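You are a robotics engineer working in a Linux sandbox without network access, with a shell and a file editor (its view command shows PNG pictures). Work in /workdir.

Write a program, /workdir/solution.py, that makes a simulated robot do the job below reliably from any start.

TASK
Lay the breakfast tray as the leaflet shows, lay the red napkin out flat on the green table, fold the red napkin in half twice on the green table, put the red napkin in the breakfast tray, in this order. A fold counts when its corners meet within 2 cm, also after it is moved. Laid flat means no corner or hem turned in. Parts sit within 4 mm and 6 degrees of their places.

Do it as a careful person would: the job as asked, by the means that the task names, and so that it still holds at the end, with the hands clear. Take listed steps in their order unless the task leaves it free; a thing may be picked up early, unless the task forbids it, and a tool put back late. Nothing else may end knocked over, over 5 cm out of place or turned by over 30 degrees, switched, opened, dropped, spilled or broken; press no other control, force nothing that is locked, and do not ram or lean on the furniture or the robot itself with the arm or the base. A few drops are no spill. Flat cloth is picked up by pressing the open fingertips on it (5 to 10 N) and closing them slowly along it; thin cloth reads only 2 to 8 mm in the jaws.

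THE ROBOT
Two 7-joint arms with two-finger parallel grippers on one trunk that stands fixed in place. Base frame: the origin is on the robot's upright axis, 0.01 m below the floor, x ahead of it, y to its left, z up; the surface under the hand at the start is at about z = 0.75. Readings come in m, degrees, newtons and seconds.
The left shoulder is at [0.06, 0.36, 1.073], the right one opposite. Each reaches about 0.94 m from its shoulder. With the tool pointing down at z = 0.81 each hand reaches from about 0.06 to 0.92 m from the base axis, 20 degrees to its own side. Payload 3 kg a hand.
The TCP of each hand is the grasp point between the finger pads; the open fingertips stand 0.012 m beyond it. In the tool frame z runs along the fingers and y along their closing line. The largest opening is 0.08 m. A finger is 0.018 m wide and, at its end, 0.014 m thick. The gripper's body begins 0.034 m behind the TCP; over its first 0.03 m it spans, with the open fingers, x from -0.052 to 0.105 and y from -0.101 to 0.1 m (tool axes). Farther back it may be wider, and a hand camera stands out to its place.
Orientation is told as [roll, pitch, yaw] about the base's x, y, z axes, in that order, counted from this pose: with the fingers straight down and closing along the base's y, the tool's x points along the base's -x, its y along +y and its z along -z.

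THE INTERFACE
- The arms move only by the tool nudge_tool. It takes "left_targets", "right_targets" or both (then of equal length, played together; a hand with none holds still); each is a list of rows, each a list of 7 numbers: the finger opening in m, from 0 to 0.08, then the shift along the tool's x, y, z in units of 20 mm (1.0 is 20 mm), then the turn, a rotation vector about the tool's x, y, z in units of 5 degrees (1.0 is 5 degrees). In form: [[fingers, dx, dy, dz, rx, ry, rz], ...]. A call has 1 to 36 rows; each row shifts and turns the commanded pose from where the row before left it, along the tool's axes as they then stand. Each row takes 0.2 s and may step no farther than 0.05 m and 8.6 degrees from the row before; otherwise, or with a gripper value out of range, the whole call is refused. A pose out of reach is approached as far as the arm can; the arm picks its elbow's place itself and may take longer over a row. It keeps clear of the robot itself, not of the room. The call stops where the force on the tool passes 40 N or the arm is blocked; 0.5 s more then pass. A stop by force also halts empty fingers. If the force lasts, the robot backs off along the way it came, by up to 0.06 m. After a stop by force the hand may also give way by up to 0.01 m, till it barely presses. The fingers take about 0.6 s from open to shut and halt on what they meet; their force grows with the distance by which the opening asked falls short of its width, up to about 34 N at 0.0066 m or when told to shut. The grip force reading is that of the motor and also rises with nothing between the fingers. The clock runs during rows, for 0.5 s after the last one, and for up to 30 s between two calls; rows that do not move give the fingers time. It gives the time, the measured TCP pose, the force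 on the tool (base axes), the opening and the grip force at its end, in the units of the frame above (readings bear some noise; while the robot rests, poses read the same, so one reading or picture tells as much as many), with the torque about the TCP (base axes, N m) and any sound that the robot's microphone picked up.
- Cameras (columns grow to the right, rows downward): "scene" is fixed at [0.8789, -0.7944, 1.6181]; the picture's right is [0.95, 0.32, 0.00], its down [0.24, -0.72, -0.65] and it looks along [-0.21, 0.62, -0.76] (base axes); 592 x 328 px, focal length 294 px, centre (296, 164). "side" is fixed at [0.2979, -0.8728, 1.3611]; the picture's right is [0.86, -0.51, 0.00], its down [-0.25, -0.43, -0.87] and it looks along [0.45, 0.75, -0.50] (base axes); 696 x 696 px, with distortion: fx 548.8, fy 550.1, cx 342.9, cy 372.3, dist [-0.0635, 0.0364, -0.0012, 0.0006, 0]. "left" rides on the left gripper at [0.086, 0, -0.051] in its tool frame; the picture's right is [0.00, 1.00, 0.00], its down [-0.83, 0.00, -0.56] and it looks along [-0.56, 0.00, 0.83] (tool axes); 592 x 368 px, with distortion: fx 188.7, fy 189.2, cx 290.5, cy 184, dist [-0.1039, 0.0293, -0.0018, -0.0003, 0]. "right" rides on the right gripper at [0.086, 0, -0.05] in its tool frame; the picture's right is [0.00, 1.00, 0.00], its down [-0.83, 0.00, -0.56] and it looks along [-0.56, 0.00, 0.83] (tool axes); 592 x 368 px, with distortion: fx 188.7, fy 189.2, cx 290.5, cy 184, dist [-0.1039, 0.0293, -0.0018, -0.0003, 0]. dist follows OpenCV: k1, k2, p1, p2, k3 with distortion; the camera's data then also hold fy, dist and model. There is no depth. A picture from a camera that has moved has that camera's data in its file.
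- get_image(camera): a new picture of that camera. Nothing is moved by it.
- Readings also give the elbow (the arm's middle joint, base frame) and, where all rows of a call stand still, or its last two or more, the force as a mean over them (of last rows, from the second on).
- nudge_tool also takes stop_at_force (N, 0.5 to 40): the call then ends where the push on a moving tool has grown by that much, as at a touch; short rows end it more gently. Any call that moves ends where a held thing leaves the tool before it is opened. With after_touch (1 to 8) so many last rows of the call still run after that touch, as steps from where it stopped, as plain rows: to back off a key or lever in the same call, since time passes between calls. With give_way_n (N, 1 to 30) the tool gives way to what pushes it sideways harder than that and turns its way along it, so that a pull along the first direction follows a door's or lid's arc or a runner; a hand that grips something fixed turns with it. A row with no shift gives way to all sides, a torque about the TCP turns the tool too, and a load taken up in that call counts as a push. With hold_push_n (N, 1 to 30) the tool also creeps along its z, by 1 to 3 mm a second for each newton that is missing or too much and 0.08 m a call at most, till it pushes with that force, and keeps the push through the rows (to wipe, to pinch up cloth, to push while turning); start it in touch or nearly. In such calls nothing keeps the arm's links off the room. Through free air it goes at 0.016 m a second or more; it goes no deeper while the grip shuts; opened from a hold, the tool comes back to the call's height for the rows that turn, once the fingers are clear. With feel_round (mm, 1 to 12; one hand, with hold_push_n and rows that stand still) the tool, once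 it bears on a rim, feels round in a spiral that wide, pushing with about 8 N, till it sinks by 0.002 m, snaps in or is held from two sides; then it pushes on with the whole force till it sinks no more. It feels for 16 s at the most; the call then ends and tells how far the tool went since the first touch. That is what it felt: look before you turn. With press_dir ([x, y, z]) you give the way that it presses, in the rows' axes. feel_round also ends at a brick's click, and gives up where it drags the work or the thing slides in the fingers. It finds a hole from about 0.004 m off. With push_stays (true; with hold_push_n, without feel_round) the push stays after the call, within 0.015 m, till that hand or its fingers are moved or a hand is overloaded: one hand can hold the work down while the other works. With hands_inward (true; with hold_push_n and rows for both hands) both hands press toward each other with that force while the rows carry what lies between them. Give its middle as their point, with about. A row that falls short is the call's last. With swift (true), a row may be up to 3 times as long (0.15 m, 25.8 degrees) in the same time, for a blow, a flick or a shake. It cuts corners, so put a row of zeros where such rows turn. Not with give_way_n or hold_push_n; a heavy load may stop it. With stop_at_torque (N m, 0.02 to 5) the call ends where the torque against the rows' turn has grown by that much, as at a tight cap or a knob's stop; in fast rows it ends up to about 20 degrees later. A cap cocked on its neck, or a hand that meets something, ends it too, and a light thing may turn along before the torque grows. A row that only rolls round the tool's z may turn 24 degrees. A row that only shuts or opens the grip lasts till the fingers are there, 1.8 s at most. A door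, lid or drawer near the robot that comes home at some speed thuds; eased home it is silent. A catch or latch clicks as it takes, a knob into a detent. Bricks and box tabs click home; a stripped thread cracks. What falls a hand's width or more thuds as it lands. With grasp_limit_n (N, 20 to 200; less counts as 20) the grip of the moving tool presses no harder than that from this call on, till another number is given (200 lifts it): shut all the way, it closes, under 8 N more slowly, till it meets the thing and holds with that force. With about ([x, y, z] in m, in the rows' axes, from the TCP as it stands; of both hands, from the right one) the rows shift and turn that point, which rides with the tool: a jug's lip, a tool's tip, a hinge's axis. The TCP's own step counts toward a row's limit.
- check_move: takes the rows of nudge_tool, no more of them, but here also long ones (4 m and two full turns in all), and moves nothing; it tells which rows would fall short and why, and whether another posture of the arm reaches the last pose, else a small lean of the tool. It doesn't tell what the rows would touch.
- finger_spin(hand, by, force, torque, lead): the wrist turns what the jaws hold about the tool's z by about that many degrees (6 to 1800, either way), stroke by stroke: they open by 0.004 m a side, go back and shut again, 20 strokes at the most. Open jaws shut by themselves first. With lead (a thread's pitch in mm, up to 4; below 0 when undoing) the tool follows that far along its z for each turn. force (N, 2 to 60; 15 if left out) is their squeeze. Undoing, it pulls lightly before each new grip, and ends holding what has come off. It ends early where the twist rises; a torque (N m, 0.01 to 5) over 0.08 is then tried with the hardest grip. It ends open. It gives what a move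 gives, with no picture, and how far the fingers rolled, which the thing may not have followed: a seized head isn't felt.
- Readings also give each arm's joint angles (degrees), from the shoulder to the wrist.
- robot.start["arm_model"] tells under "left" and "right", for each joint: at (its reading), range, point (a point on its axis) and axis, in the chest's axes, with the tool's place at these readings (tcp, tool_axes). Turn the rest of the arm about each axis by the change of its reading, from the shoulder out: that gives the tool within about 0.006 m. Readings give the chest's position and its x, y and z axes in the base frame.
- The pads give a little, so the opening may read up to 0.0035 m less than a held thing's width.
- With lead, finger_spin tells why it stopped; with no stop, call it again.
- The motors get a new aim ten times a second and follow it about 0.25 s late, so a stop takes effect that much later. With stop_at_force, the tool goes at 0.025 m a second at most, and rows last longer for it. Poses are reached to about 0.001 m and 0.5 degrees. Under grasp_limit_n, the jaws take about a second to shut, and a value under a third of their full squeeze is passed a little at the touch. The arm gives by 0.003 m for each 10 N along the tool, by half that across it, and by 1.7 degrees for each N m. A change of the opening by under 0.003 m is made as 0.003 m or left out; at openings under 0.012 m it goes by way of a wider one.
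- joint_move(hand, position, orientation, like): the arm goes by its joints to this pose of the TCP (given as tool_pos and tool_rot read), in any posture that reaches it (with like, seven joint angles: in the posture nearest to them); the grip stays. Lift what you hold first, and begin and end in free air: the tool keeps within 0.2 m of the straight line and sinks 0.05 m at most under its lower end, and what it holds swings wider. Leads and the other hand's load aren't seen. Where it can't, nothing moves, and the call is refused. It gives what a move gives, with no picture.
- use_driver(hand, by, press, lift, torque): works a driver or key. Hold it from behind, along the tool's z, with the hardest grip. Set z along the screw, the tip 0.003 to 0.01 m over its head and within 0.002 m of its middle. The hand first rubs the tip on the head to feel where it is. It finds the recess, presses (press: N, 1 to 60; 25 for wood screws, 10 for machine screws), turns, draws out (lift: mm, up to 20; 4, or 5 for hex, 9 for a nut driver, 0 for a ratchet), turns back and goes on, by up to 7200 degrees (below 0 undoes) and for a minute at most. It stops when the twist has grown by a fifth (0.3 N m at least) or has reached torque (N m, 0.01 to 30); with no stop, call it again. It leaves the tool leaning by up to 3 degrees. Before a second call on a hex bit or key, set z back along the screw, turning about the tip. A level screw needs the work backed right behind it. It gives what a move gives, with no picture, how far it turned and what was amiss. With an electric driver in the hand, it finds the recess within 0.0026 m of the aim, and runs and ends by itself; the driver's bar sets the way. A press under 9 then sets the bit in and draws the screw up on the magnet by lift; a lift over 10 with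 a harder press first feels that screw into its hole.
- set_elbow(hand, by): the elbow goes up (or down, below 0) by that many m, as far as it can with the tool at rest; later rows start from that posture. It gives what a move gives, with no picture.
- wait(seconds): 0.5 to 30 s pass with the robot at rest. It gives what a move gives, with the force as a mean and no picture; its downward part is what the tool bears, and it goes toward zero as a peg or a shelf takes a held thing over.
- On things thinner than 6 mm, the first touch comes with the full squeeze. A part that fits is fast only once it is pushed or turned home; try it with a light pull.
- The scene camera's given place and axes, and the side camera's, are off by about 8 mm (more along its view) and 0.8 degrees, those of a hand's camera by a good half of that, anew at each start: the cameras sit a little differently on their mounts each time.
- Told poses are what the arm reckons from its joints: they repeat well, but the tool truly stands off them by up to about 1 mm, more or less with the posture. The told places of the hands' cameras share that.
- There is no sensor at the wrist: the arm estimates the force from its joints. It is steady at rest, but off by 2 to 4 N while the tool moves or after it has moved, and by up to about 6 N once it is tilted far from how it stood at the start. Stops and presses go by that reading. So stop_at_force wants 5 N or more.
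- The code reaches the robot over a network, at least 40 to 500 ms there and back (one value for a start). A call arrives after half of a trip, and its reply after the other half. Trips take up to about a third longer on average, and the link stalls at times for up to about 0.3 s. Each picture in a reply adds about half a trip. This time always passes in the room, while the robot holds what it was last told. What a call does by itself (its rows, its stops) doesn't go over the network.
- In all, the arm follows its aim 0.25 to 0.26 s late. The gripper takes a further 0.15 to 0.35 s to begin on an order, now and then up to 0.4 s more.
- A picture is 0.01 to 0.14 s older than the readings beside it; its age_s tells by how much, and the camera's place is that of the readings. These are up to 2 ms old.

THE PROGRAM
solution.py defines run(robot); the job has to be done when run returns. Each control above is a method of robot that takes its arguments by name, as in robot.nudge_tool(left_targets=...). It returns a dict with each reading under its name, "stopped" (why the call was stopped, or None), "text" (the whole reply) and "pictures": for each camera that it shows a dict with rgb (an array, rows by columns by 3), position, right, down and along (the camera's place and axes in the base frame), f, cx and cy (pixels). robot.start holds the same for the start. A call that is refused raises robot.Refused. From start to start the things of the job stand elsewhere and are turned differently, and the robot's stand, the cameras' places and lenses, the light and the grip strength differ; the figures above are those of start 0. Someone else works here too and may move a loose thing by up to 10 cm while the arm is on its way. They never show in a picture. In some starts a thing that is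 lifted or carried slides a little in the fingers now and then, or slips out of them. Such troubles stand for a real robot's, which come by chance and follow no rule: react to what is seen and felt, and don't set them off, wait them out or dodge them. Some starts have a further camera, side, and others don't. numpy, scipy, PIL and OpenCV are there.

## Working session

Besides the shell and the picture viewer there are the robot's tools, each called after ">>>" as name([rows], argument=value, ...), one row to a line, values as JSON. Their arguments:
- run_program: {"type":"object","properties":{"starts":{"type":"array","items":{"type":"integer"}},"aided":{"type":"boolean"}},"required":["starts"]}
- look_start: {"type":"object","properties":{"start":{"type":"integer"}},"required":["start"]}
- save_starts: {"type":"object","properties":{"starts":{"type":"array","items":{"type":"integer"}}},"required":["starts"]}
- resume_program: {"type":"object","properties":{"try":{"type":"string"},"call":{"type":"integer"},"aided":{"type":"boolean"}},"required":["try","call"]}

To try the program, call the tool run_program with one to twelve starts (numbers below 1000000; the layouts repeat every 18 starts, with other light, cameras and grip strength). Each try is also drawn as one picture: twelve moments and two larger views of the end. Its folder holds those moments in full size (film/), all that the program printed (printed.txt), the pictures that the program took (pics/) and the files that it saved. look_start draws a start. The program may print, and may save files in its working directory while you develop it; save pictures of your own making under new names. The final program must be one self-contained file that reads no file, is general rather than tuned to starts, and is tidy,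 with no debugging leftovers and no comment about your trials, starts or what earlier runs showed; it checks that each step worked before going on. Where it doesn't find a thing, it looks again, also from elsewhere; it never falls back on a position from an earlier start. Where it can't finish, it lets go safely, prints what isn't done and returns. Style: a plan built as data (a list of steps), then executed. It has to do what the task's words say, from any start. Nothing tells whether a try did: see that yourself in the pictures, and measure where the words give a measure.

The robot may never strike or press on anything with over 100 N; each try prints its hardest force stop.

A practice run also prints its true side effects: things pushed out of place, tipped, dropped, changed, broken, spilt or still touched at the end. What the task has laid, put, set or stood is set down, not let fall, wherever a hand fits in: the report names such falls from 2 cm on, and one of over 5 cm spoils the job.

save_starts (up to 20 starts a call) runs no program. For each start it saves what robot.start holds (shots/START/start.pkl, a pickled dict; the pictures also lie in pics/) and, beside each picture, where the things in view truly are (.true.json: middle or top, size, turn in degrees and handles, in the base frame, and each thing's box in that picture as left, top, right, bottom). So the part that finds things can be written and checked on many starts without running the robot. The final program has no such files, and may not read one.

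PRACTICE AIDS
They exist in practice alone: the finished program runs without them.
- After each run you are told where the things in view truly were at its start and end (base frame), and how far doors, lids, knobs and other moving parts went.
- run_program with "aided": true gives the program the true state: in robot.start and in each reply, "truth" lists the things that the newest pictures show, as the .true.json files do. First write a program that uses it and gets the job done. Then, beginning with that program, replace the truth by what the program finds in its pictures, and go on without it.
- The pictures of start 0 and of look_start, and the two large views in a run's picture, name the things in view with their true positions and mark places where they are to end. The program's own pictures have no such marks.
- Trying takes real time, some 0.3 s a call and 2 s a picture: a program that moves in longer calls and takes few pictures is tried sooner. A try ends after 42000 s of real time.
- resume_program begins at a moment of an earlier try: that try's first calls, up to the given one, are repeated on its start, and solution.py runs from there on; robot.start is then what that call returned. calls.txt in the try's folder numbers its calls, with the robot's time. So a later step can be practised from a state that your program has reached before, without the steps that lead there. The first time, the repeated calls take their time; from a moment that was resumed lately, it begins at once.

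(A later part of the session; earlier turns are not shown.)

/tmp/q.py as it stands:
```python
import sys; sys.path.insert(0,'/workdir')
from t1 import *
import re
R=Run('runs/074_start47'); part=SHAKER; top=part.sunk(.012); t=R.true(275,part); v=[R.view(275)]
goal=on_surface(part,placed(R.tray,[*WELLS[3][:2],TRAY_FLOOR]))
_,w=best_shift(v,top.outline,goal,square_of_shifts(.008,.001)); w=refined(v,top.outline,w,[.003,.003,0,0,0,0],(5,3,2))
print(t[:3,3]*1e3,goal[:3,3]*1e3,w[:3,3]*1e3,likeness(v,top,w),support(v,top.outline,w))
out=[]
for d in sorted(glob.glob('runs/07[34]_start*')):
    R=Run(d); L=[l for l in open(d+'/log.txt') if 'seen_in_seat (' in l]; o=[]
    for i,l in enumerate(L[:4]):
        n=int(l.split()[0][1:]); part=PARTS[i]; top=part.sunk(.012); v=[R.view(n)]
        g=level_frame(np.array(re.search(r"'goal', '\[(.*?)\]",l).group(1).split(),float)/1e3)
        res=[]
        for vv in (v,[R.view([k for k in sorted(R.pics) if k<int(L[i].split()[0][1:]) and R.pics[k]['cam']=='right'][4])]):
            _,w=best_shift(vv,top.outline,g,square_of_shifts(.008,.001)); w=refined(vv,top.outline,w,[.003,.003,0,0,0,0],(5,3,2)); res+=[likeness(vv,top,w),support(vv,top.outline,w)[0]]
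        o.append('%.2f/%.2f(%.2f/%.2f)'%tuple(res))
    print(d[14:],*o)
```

```bash
cd /workdir; cat dev/r5.py; cat q.py ex.sh; cat mock.py | head -120
```

```text
import random, resource
chance = random.SystemRandom().random
def zoom(b, cam):
    im = np.array(b.robot.get_image(camera=cam)['pictures'][cam]['rgb'], np.float32)[130:320, 176:404]
    im = 255 * np.clip(im / np.percentile(im, 99), 0, 1) ** .7
    cv2.imwrite(f'shot_{Spy.me.n:04d}.png', cv2.resize(im, (360, 300), interpolation=cv2.INTER_CUBIC).clip(0, 255).astype(np.uint8)[..., ::-1])
MODE = []
_take3 = Lift.take
def _take4(l, *a, **k):
    if MODE: log('F0', inlift(l))
    _take3(l, *a, **k)
Lift.take = _take4
_jaws = Arms.jaws
def _jaws2(a, *x, **k):
    if k.get('grasp_limit_n') == 200: log('STALL', gaps(BENCH[-1]))
    _jaws(a, *x, **k)
Arms.jaws = _jaws2
VARIANTS = 'BC'
def gather(l):
    b, a = l.bench, l.arms; to = lambda g: dict.fromkeys(HANDS, g); O = [h for h in HANDS if l.pinches[h].reads[0] > .002][0]
    l.slide_fingers(to(.022), 8, 7, hold_push_n=PINCH_PUSH, grasp_limit_n=SQUEEZE); zoom(b, O); log('FS', O, inlift(l), gaps(b))
    l.rise(.017, .02)
    if MODE[0] == 'C':
        a.jaws(to(.0035), 4); log('FL', gaps(b))
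        if max(gaps(b)) < 8: l.rise(-.011, .02); log('FD', gaps(b), [round(float(a.measured(h)[2] - b.top) * 1e3, 1) for h in HANDS], [float(a.force(h)[2]) for h in HANDS])
    a.jaws(to(0.0), 4); zoom(b, O); log('F1', inlift(l), gaps(b))
_lead = Lift.lead
def _lead2(l, *p, **k):
    _lead(l, *p, **k)
    if MODE and p[-1][2] == FOLDING_HEIGHT: log('FH', inlift(l), gaps(l.bench))
Lift.lead = _lead2
_fold = fold_napkin
def fold_napkin(b, fold):
    second = fold.width < NAPKIN; MODE[:] = [os.environ.get('V') or VARIANTS[int(chance() * len(VARIANTS))]]
    if second: fold = fold._replace(closing=gather)
    log('FOLD', 1 + second, len(b.tried), MODE[0])
    try: _fold(b, fold)
    finally: log('FOLDED', rel()); MODE[:] = []
_judge = judge_fold
def judge_fold(b, sheet, fold):
    second = fold.width < NAPKIN; ok = False; intray = len(sheet.views) == 1
    try: _judge(b, sheet, fold); ok = True
    except Undone:
        if intray or second and max(rel()) <= 20: ok = 'kept'
        else: raise
    finally:
        q = sheet.quadrangle(b.creases[0]); log('CHECK', 1 + second + intray, ok, (q.sides * 1e3).round().astype(int), round(q.stray * 1e3), (q.bluntness * 1e3).round().astype(int), rel())
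        if second:
            f = level_frame(at_height(q.corners.mean(axis=0), b.top), b.creases[0]); log('GEOM', round(wrapped(b.creases[1] - b.creases[0])), inframe(f), (placed(inverse(f), q.corners)[:, :2] * 1e3).round().astype(int).tolist())
def kshot(b, cam, pt):
    v = b.arms.look(cam); x, y = v.project(pt); im = cv2.getRectSubPix(v.rgb, (120, 120), (float(x), float(y)))
    im = 255 * np.clip(im / np.percentile(im, 99), 0, 1); log('KSHOT', rel())
    cv2.imwrite(f'corner_{Spy.me.n:04d}.png', cv2.resize(im, (240, 240), interpolation=cv2.INTER_CUBIC).clip(0, 255).astype(np.uint8)[..., ::-1])
_draw = draw_over_rim
def draw_over_rim(b, sheet, entered):
    k = at_height(own().mean(axis=0), b.top); way = bearing(entered[:, 0]); b.arms.gap['left'] = OPEN
    for z, d, lean in ((.04, .055, 0), (.05, -.02, -25)):
        b.send('left', pose(k + z * UP + d * heading(way), way, lean), height=.1); kshot(b, 'left', k + .01 * heading(way))
    b.travel({'left': b.parked('left')}); _draw(b, Sheet(b, look_down(b, level_frame(sheet.middle))), entered)
trace('turn_on_table', lambda r, b, s, t: ('TWIST', r, round(t)))
LAST = []
_look = look_at_napkin
def look_at_napkin(b): LAST[:] = [_look(b)]; return LAST[0]
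_put = put_napkin_in_tray
def put_napkin_in_tray(b):
    _put(b); k = at_height(own().mean(axis=0), b.top + TRAY_FLOOR); y = bearing(b.tray[:, 0])
    b.send('right', pose(k + .04 * UP + .055 * heading(y), y), height=.1); kshot(b, 'right', k); log('CYCLE', rel()); log('RSS', resource.getrusage(0).ru_maxrss // 1000); raise Undone('again')
trace('slide_packet', lambda r, b, p, *g: (inframe(g[-1]), rel()))
trace('draw_over_rim', lambda r, b, s, g: (inframe(g), rel()))
trace('pull_taut', lambda r, b, e, l: (r, round(1e3 * l), rel()))
trace('hang_by_one_corner', before=lambda b, s: '')
trace('spread_napkin', lambda r, b: ('FLAT', nap(b)))
_hang = hang_by_two_corners
def hang_by_two_corners(b, l, lane, drape, taut):
    calm = taut
    log('HANG2', 'calm' if calm else 'taut' if taut else 'slack', round(lane[3])); _hang(b, l, lane, drape, calm)
LIMIT = 2800
time_limit(LIMIT); retrace()
_fh = free_hands
def free_hands(b):
    _fh(b)
    if Spy.me.t > LIMIT + 50 or os.path.exists('/workdir/dev/STOP'): raise TimeUp
run = spied(run)
"""q.py 'python list of variants' -> dev/queue.json"""
import json,sys
N=None
def P(n=7): return [n,N,N,0]
def C(n,g,g2=None): return [n,g,g if g2 is None else g2,0]
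json.dump(eval(sys.argv[1]),open('/workdir/dev/queue.json','w'))
#!/bin/sh
for r in "$@"; do grep -hE "VARIANT|\] [FT][0-9]|Error|Setback|passed its|leant|CANNOT" runs/${r}_*/log.txt | sed 's/^\[[0-9]* [0-9]*s\] //; s/,//g' | cut -c1-260; done
"""smoke test of the napkin stage of solution.py with a kinematic fake robot"""
import os,sys,pickle,numpy as np,cv2,inspect
os.makedirs('/tmp/mock',exist_ok=True); sys.path.insert(0,'/workdir'); os.chdir('/tmp/mock')
import solution as S
from solution import *
D=pickle.load(open('/workdir/runs/015_start8/data.pkl','rb')); P0=[p for p in D['pics'].values() if p['cam']=='left'][0]
def rect(f,x0,x1,w): return placed(f,[[x1,w/2,0],[x0,w/2,0],[x0,-w/2,0],[x1,-w/2,0]])
class R:
    class Refused(Exception): pass
    def __init__(s):
        s.f={h:tool_frame(pose([.5,.25*SIDE[h],1.0])) for h in HANDS}; s.g=dict.fromkeys(HANDS,.08); s.cloth=rect(D['table']@level_frame([-.14,.1,0]),-.1,.1,.3); s.start=s.wait()
        K=np.array([[P0['f'],0,P0['cx']-.5],[0,P0['fy'],P0['cy']-.5],[0,0,1]]); px=np.indices((368,592))[::-1].reshape(2,-1).T.astype(float)
        s.rays=np.c_[cv2.undistortPoints(px[:,None],K,np.array(P0['dist'],float))[:,0],np.ones(len(px))]
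    def wait(s,**k):
        r={'time_s':0,'text':'time_s','stopped':None,'chest axes':np.eye(3),'chest position':[0,0,1.073],'truth':[dict(name='red napkin',own_corners=s.cloth,lies_open=1,centre=s.cloth.mean(0),top_z=.75)]}
        for h in HANDS: p=tool_pose(s.f[h]); r.update({h+'_tool_pos':p[:3],h+'_tool_rot':p[3:],h+'_finger_gap':max(s.g[h],.003),h+'_force':[0,0,0],h+'_elbow':[.1,.36*SIDE[h],1.3],h+'_joint angles':[0]*7})
        return r
    def joint_move(s,**k): return s.wait()
    def set_elbow(s,**k): return s.wait()
    def check_move(s,**k): return {'text':''}
    def nudge_tool(s,**k):
        n={len(k[h+'_targets']) for h in HANDS if h+'_targets' in k}; assert len(n)==1 and 0<max(n)<=36
        for h in HANDS:
            f0=s.f[h]
            for r in k.get(h+'_targets',[]):
                r=np.array(r); m=3 if k.get('swift') else 1; assert 0<=r[0]<=.08 and norm(r[1:4])*.02<=.05*m and norm(r[4:])*5<=8.6*m,r
                s.g[h]=r[0]; s.f[h]=s.f[h]@frame(Rotation.from_rotvec(r[4:]*5,degrees=True).as_matrix(),r[1:4]*.02)
            if h+'_targets' in k and k.get('hold_push_n') and s.g[h]==.08: s.cloth=placed(s.f[h]@inverse(f0),s.cloth)
        return s.wait()
    def get_image(s,camera):
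        h=camera if camera in HANDS else 'left'; t,e=D['mount'][h]; c=s.f[h]@t; ct=c@shifted(np.eye(4),e); d=s.rays@ct[:3,:3].T
        p=ct[:3,3]+d*((D['table'][2,3]-ct[2,3])/np.minimum(d[:,2],-1e-3))[:,None]; im=np.full((len(p),3),120,np.uint8)
        for q,col in ((rect(D['table'],-.35,.35,.99),(100,130,95)),(rect(D['tray'],-.158,.158,.248),(140,80,45)),(rect(D['table']@level_frame([.2,-.2,0]),-.1,.1,.42),(220,210,200)),(s.cloth,(200,50,50))):
            im[np.all([np.cross(b-a,p-a)[:,2]>0 for a,b in zip(q,np.roll(q,-1,0))],0)]=col
        r=s.wait(); r['pictures']={camera:dict({k:P0[k] for k in ('f','fy','cx','cy','dist')},rgb=im.reshape(368,592,3),position=c[:3,3],right=c[:3,0],down=c[:3,1],along=c[:3,2])}; return r
r=R()
def bearings(b):
    for h in HANDS: b.arms.mount[h].error=D['mount'][h][1]
    b.table,b.table_half,b.tray=D['table'],D['half'],D['tray']; b.map_table(b.look_from_above())
_lay=Lift.lay
def lay(l,lane,d,*a): _lay(l,lane,d,*a); r.cloth=rect(level_frame([*lane[:2],l.bench.top],lane[3]),.015-d.length,.015,.185 if d.width==SECOND_FOLD.drape.width else .371)
Lift.lay=lay
_un=Lift.check
def un(l,*a):
    _un(l,*a)
    if len(l.pinches)==1: r.cloth=rect(D['tray']@level_frame([-.03,0,0],45),-.09,.09,.18)
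Lift.check=un
S.PLAN[:]=[Step('b',bearings,(),1)]+[s._replace(attempts=2) for s in S.PLAN if 'napkin' in s.name and 'off' not in s.name]
S.run(r)
if os.path.exists('log.txt'): os.system("grep -A12 -E 'Traceback' log.txt | tail -8; grep -E 'PRINT|END' log.txt | cut -c1-150; rm log.txt")
```

```bash
cd /workdir && cat src/20_shapes.py | sed -n 1,134p; cat ik.py | head -80; ls runs | tail -20; cat dev/queue.json
```

```text
# ---------------------------------------------------------------- shapes of the things

# An outline is what edges a shape shows to an eye: points, tangents (the inside lies to their
# left) and for each the change of colour on the way out; a cue of zeros stands for any change.
Outline = namedtuple("Outline", "points tangents cues")
ANY_CHANGE, BRIGHTER, GREENER = (0.0, 0.0, 0.0), (0.33, 0.33, 0.33), (-0.62, 1.0, 0.0)

FINGERTIP, PALM = 0.012, 0.0325
OPEN = 0.08
PAD_EDGES = 0.001 * np.array([
    [[9.3, 49.1, 9.2], [9.3, 38.8, 9.0]], [[9.2, 49.2, -6.0], [9.2, 49.4, 8.9]],
    [[-8.9, 40.0, -5.5], [-8.9, 49.3, -5.5]], [[-8.0, 40.1, 0.7], [-9.0, 40.0, -5.7]],
    [[-5.9, 39.8, 11.3], [-7.8, 39.8, 7.6]]])
HAND_BODY = np.vstack([box((-0.019, 0.019), (-0.104, 0.104), (-0.06, -0.034), 0.016),
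                       box((-0.032, 0.032), (-0.104, 0.104), (-0.11, -0.07), 0.03),
                       box((-0.052, -0.03), (-0.02, 0.02), (-0.083, -0.043), 0.016),
                       box((0.06, 0.108), (-0.02, 0.02), (-0.085, -0.046), 0.016),
                       box((-0.02, 0.02), (-0.088, 0.088), (-0.16, -0.13)),
                       box((-0.05, 0.05), (-0.06, 0.06), (-0.26, -0.14), 0.045)])
# The left forearm's core and wrist's underside, in a level frame at the top of the hand, x away from the shoulder.
FOREARM = np.vstack([[0, 0, 0], [-0.088, -0.04, 0], box((-0.36, -0.14), (-0.078, 0), (0, 0), 0.05)[::2]])
FOREARM_RADIUS = 0.045
UNDER_WRIST = box((-0.18, -0.02), (-0.13, 0.055), (-0.045, -0.045), 0.06)[::2]
LINE_OF_SIGHT = np.linspace([0.08, 0, -0.045], [0.03, 0, 0.0], 8)

TRAY_HALF = np.array([0.158, 0.124])
TRAY_TOP, TRAY_FLOOR = 0.018, 0.006
TRAY_BED, TRAY_BED_HALF = np.array([-0.034, 0.0, TRAY_FLOOR]), 0.118
WELLS = [(0.121, 0.080, 0.0265), (0.121, 0.020, 0.0215), (0.121, -0.036, 0.0225), (0.121, -0.088, 0.0175)]


def joined(pieces):
    """One outline from (points, tangents, cue) pieces."""
    return Outline(*(np.concatenate([np.broadcast_to(piece[k], piece[0].shape) for piece in pieces])
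                     for k in range(3)))


def finger_points(gap):
    """Points that fill the two fingers, in the tool's frame."""
    one = np.vstack([box((-0.009, 0.009), (0, 0.014), (-0.006, FINGERTIP)),
                     box((-0.01, 0.01), (0.01, 0.027), (-0.034, -0.022))]) + [0, gap / 2, 0]
    return np.vstack([one, one * [1, -1, 1]])


def pad_outline(eye):
    """The black pads of the fully open fingers, in the tool's frame."""
    pieces = []
    for (a, b), side in product(PAD_EDGES, (1, -1)):
        mirror = np.array([1, side, 1])
        pieces.append((np.linspace(a, b, 9)[2:-2] * mirror, unit(b - a) * mirror * side, BRIGHTER))
    return joined(pieces)


def tray_border(eye):
    pieces = []
    for out in map(heading, (0, 90, 180, 270)):
        along = np.cross(UP, out)
        depth, half = abs(out[:2]) @ TRAY_HALF, abs(along[:2]) @ TRAY_HALF - 0.01
        middle = out * depth + UP * (0.0 if eye @ out > depth else TRAY_TOP)
        pieces.append((np.linspace(middle - along * half, middle + along * half, 32), along, GREENER))
    return joined(pieces)


def well_rims(eye):
    rims = [(circle(radius, TRAY_TOP, 28), [x, y, 0]) for x, y, radius in WELLS]
    return joined([(points + middle, tangents, BRIGHTER) for (points, tangents), middle in rims])


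def tray_outline(eye):
    return joined([tray_border(eye), well_rims(eye)])


class Part:
    """A round part. Its frame has the origin at half height and z along the axis."""

    def __init__(self, name, colour, pieces, grip_height, lying, rim=True):
        """pieces: convex stretches of the profile as (radius, height) in mm; lying: (tilt, height)."""
        pieces = [0.001 * np.array(piece, float) for piece in pieces]
        self.name, self.colour, self.lying, self.rim = name, colour, lying, rim
        self.profile = np.concatenate(pieces)
        self.radius, self.height = self.profile.max(axis=0)
        self.grip = grip_height - self.height / 2
        self.skins = [np.concatenate([circle(r, z - self.height / 2, 60)[0] for r, z in piece])
                      for piece in pieces]
        self.skin = np.concatenate(self.skins)[::5]

    def width_at(self, z):
        return 2 * np.interp(z + self.height / 2, self.profile[:, 1], self.profile[:, 0])

    def sunk(self, depth):
        """What shows of the part when it sits that deep in a hollow."""
        twin = copy(self)
        floor = [-1, -1, depth - self.height / 2]
        twin.skins, twin.skin = [np.maximum(skin, floor) for skin in self.skins], np.maximum(self.skin, floor)
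        return twin

    def outline(self, eye):
        sight = unit(-eye)
        across = unit(np.cross(sight, [0.36, 0.48, 0.8]))
        plane = np.array([across, np.cross(across, sight)]).T

        def flat(points):
            return (1000 * (points - eye) @ plane / ((points - eye) @ sight)[:, None]).astype(np.float32)

        hulls = [skin[cv2.convexHull(flat(skin), returnPoints=False)[:, 0]] for skin in self.skins]
        pieces = []
        for hull in hulls:
            loop = np.vstack([hull, hull[:1]])
            run = np.r_[0, np.cumsum(norm(np.diff(flat(loop), axis=0)))]
            at = np.interp(np.linspace(0, run[-1], 56 // len(hulls), endpoint=False), run, range(len(loop)))
            k = at.astype(int)
            points = loop[k] + (loop[k + 1] - loop[k]) * (at - k)[:, None]
            steps = np.roll(points, -1, axis=0) - np.roll(points, 1, axis=0)
            shown = np.ones(len(points), bool)
            for other in (flat(h) for h in hulls if h is not hull):
                shown &= [cv2.pointPolygonTest(other, p.tolist(), False) < 0 for p in flat(points)]
            pieces.append((points[shown], unit(steps[shown]), ANY_CHANGE))
        if self.rim and eye[2] > self.height / 2:
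            pieces.append((*circle(self.profile[-1, 0], self.height / 2, 32), ANY_CHANGE))
        return joined(pieces)


EGG_PROFILE = [(21.5 * np.sin(a) * (1 + 0.125 * np.cos(a)), 28.5 * (1 - np.cos(a)))
               for a in np.linspace(0, np.pi, 31)]
GLASS = Part("juice glass", "blue", [[(25, 0), (28, 82)]], 0.066, (88, 0.0265))
CUP = Part("egg cup", "white", [[(20, 0), (20, 13), (12, 18)], [(12, 18), (20, 30), (23.5, 52)]],
           0.043, (86, 0.0217))
JAR = Part("honey jar", "gold", [[(19, 0), (21, 2), (21, 45), (20.3, 46)]], 0.036, (90, 0.021))
SHAKER = Part("salt shaker", "white", [[(16, 0), (16, 58), (10, 63), (4, 64)]], 0.046, (90, 0.016), rim=False)
EGG = Part("egg", "white", [EGG_PROFILE], 0.0335, (92, 0.0205), rim=False)
PARTS = (GLASS, CUP, JAR, SHAKER, EGG)
EGG_IN_REST = 0.036


import pickle,numpy as np
from lib import *
M=pickle.load(open('arm_model.pkl','rb'))['left']
AT=np.array(M['at']); R=np.array(M['range']); PT=np.array(M['point'])+[0,0,1.073]; AX=unit(np.array(M['axis']))
T0=frame(np.array(M['tool_axes']).T,np.array(M['tcp'])+[0,0,1.073])
def rot(ax,a):
    K=np.array([[0,-ax[2],ax[1]],[ax[2],0,-ax[0]],[-ax[1],ax[0],0]]); a=a[:,None,None]
    return np.eye(3)+np.sin(a)*K+(1-np.cos(a))*K@K
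def fk(Q):
    n=len(Q); F=np.tile(np.eye(4),(n,1,1)); P=[];A=[]
    for i in range(7):
        P.append(F[:,:3,:3]@PT[i]+F[:,:3,3]); A.append(F[:,:3,:3]@AX[i])
        r=rot(AX[i],np.radians(Q[:,i]-AT[i])); G=np.tile(np.eye(4),(n,1,1)); G[:,:3,:3]=r; G[:,:3,3]=PT[i]-r@PT[i]; F=F@G
    return F@T0,np.stack(P,1),np.stack(A,1)
def solve(Q,T,it=30,lam=.02):
    Q=Q.copy()
    for _ in range(it):
        F,P,A=fk(Q); e=np.c_[T[:3,3]-F[:,:3,3],.3*Rotation.from_matrix(T[:3,:3]@F[:,:3,:3].transpose(0,2,1)).as_rotvec()]
        J=np.concatenate([np.cross(A,F[:,None,:3,3]-P),.3*A],2).transpose(0,2,1)
        for k in range(2):
            d=(J.transpose(0,2,1)@np.linalg.solve(J@J.transpose(0,2,1)+lam**2*np.eye(6),e[...,None]))[...,0]
            stuck=((Q<=R[:,0]+.01)&(d<0))|((Q>=R[:,1]-.01)&(d>0)); J=J*~stuck[:,None,:]
        d*=np.minimum(1,.4/(abs(d).max(1,keepdims=True)+1e-9)); Q=np.clip(Q+np.degrees(d),R[:,0],R[:,1])
    return Q,norm(e)
def margin(Q): return np.minimum(Q-R[:,0],R[:,1]-Q).min(1)
def family(T,n=300,seed=0):
    Q=np.random.default_rng(seed).uniform(R[:,0],R[:,1],(n,7)); Q[:,3]=140; Q[:,0]*=.6
    Q,e=solve(Q,T,60); return Q[e<1e-3]
def follow(Q,poses):
    m=margin(Q); err=np.zeros(len(Q)); inner=np.ones(len(Q)); low=np.ones(len(Q))*9; jump=np.zeros(len(Q))
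    for p in poses:
        Q2,e=solve(Q,tool_frame(p),6); jump=np.maximum(jump,abs(Q2-Q).max(1)); Q=Q2; m=np.minimum(m,margin(Q)); err=np.maximum(err,e); _,P,_=fk(Q)
        inner=np.minimum(inner,P[:,2:6,1].min(1)); low=np.minimum(low,P[:,2:6,2].min(1))
    return Q,m,err,inner,low,jump
def slanted(hand, point, ahead, psi, rho, t=0.0, mid=None):
    s, c = SIDE[hand], np.cos(np.pi * t)
    inward = rho * np.sin(np.radians(psi)); inward += (1 - c * c) * ((mid if mid is not None else inward) - inward)
    tilt = rho * np.cos(np.radians(psi)) * c * heading(ahead) + inward * heading(ahead - 90 * s)
    return tipped(pose(point, ahead - s * (90 + psi * c)), tilt, norm(tilt))
def path(x,y,psi,rho,ahead=0,rend=25):
    return [slanted('left',np.array([x,y,.76+.14*np.sin(np.pi*t)])+.34*(.5*t+.25*(1-np.cos(np.pi*t)))*heading(ahead),ahead,psi,rho+(rend-rho)*t,t) for t in np.linspace(0,1,31)]
117_start60
117_start62
117_start63
117_start65
117_start67
117_start87
117_start88
118_start65
119_start65
120_start65
121_start7
122_start7
123_start7
124_start7
125_start7
126_start7
127_start7
128_start7
129_start7
130_start7
[]
```

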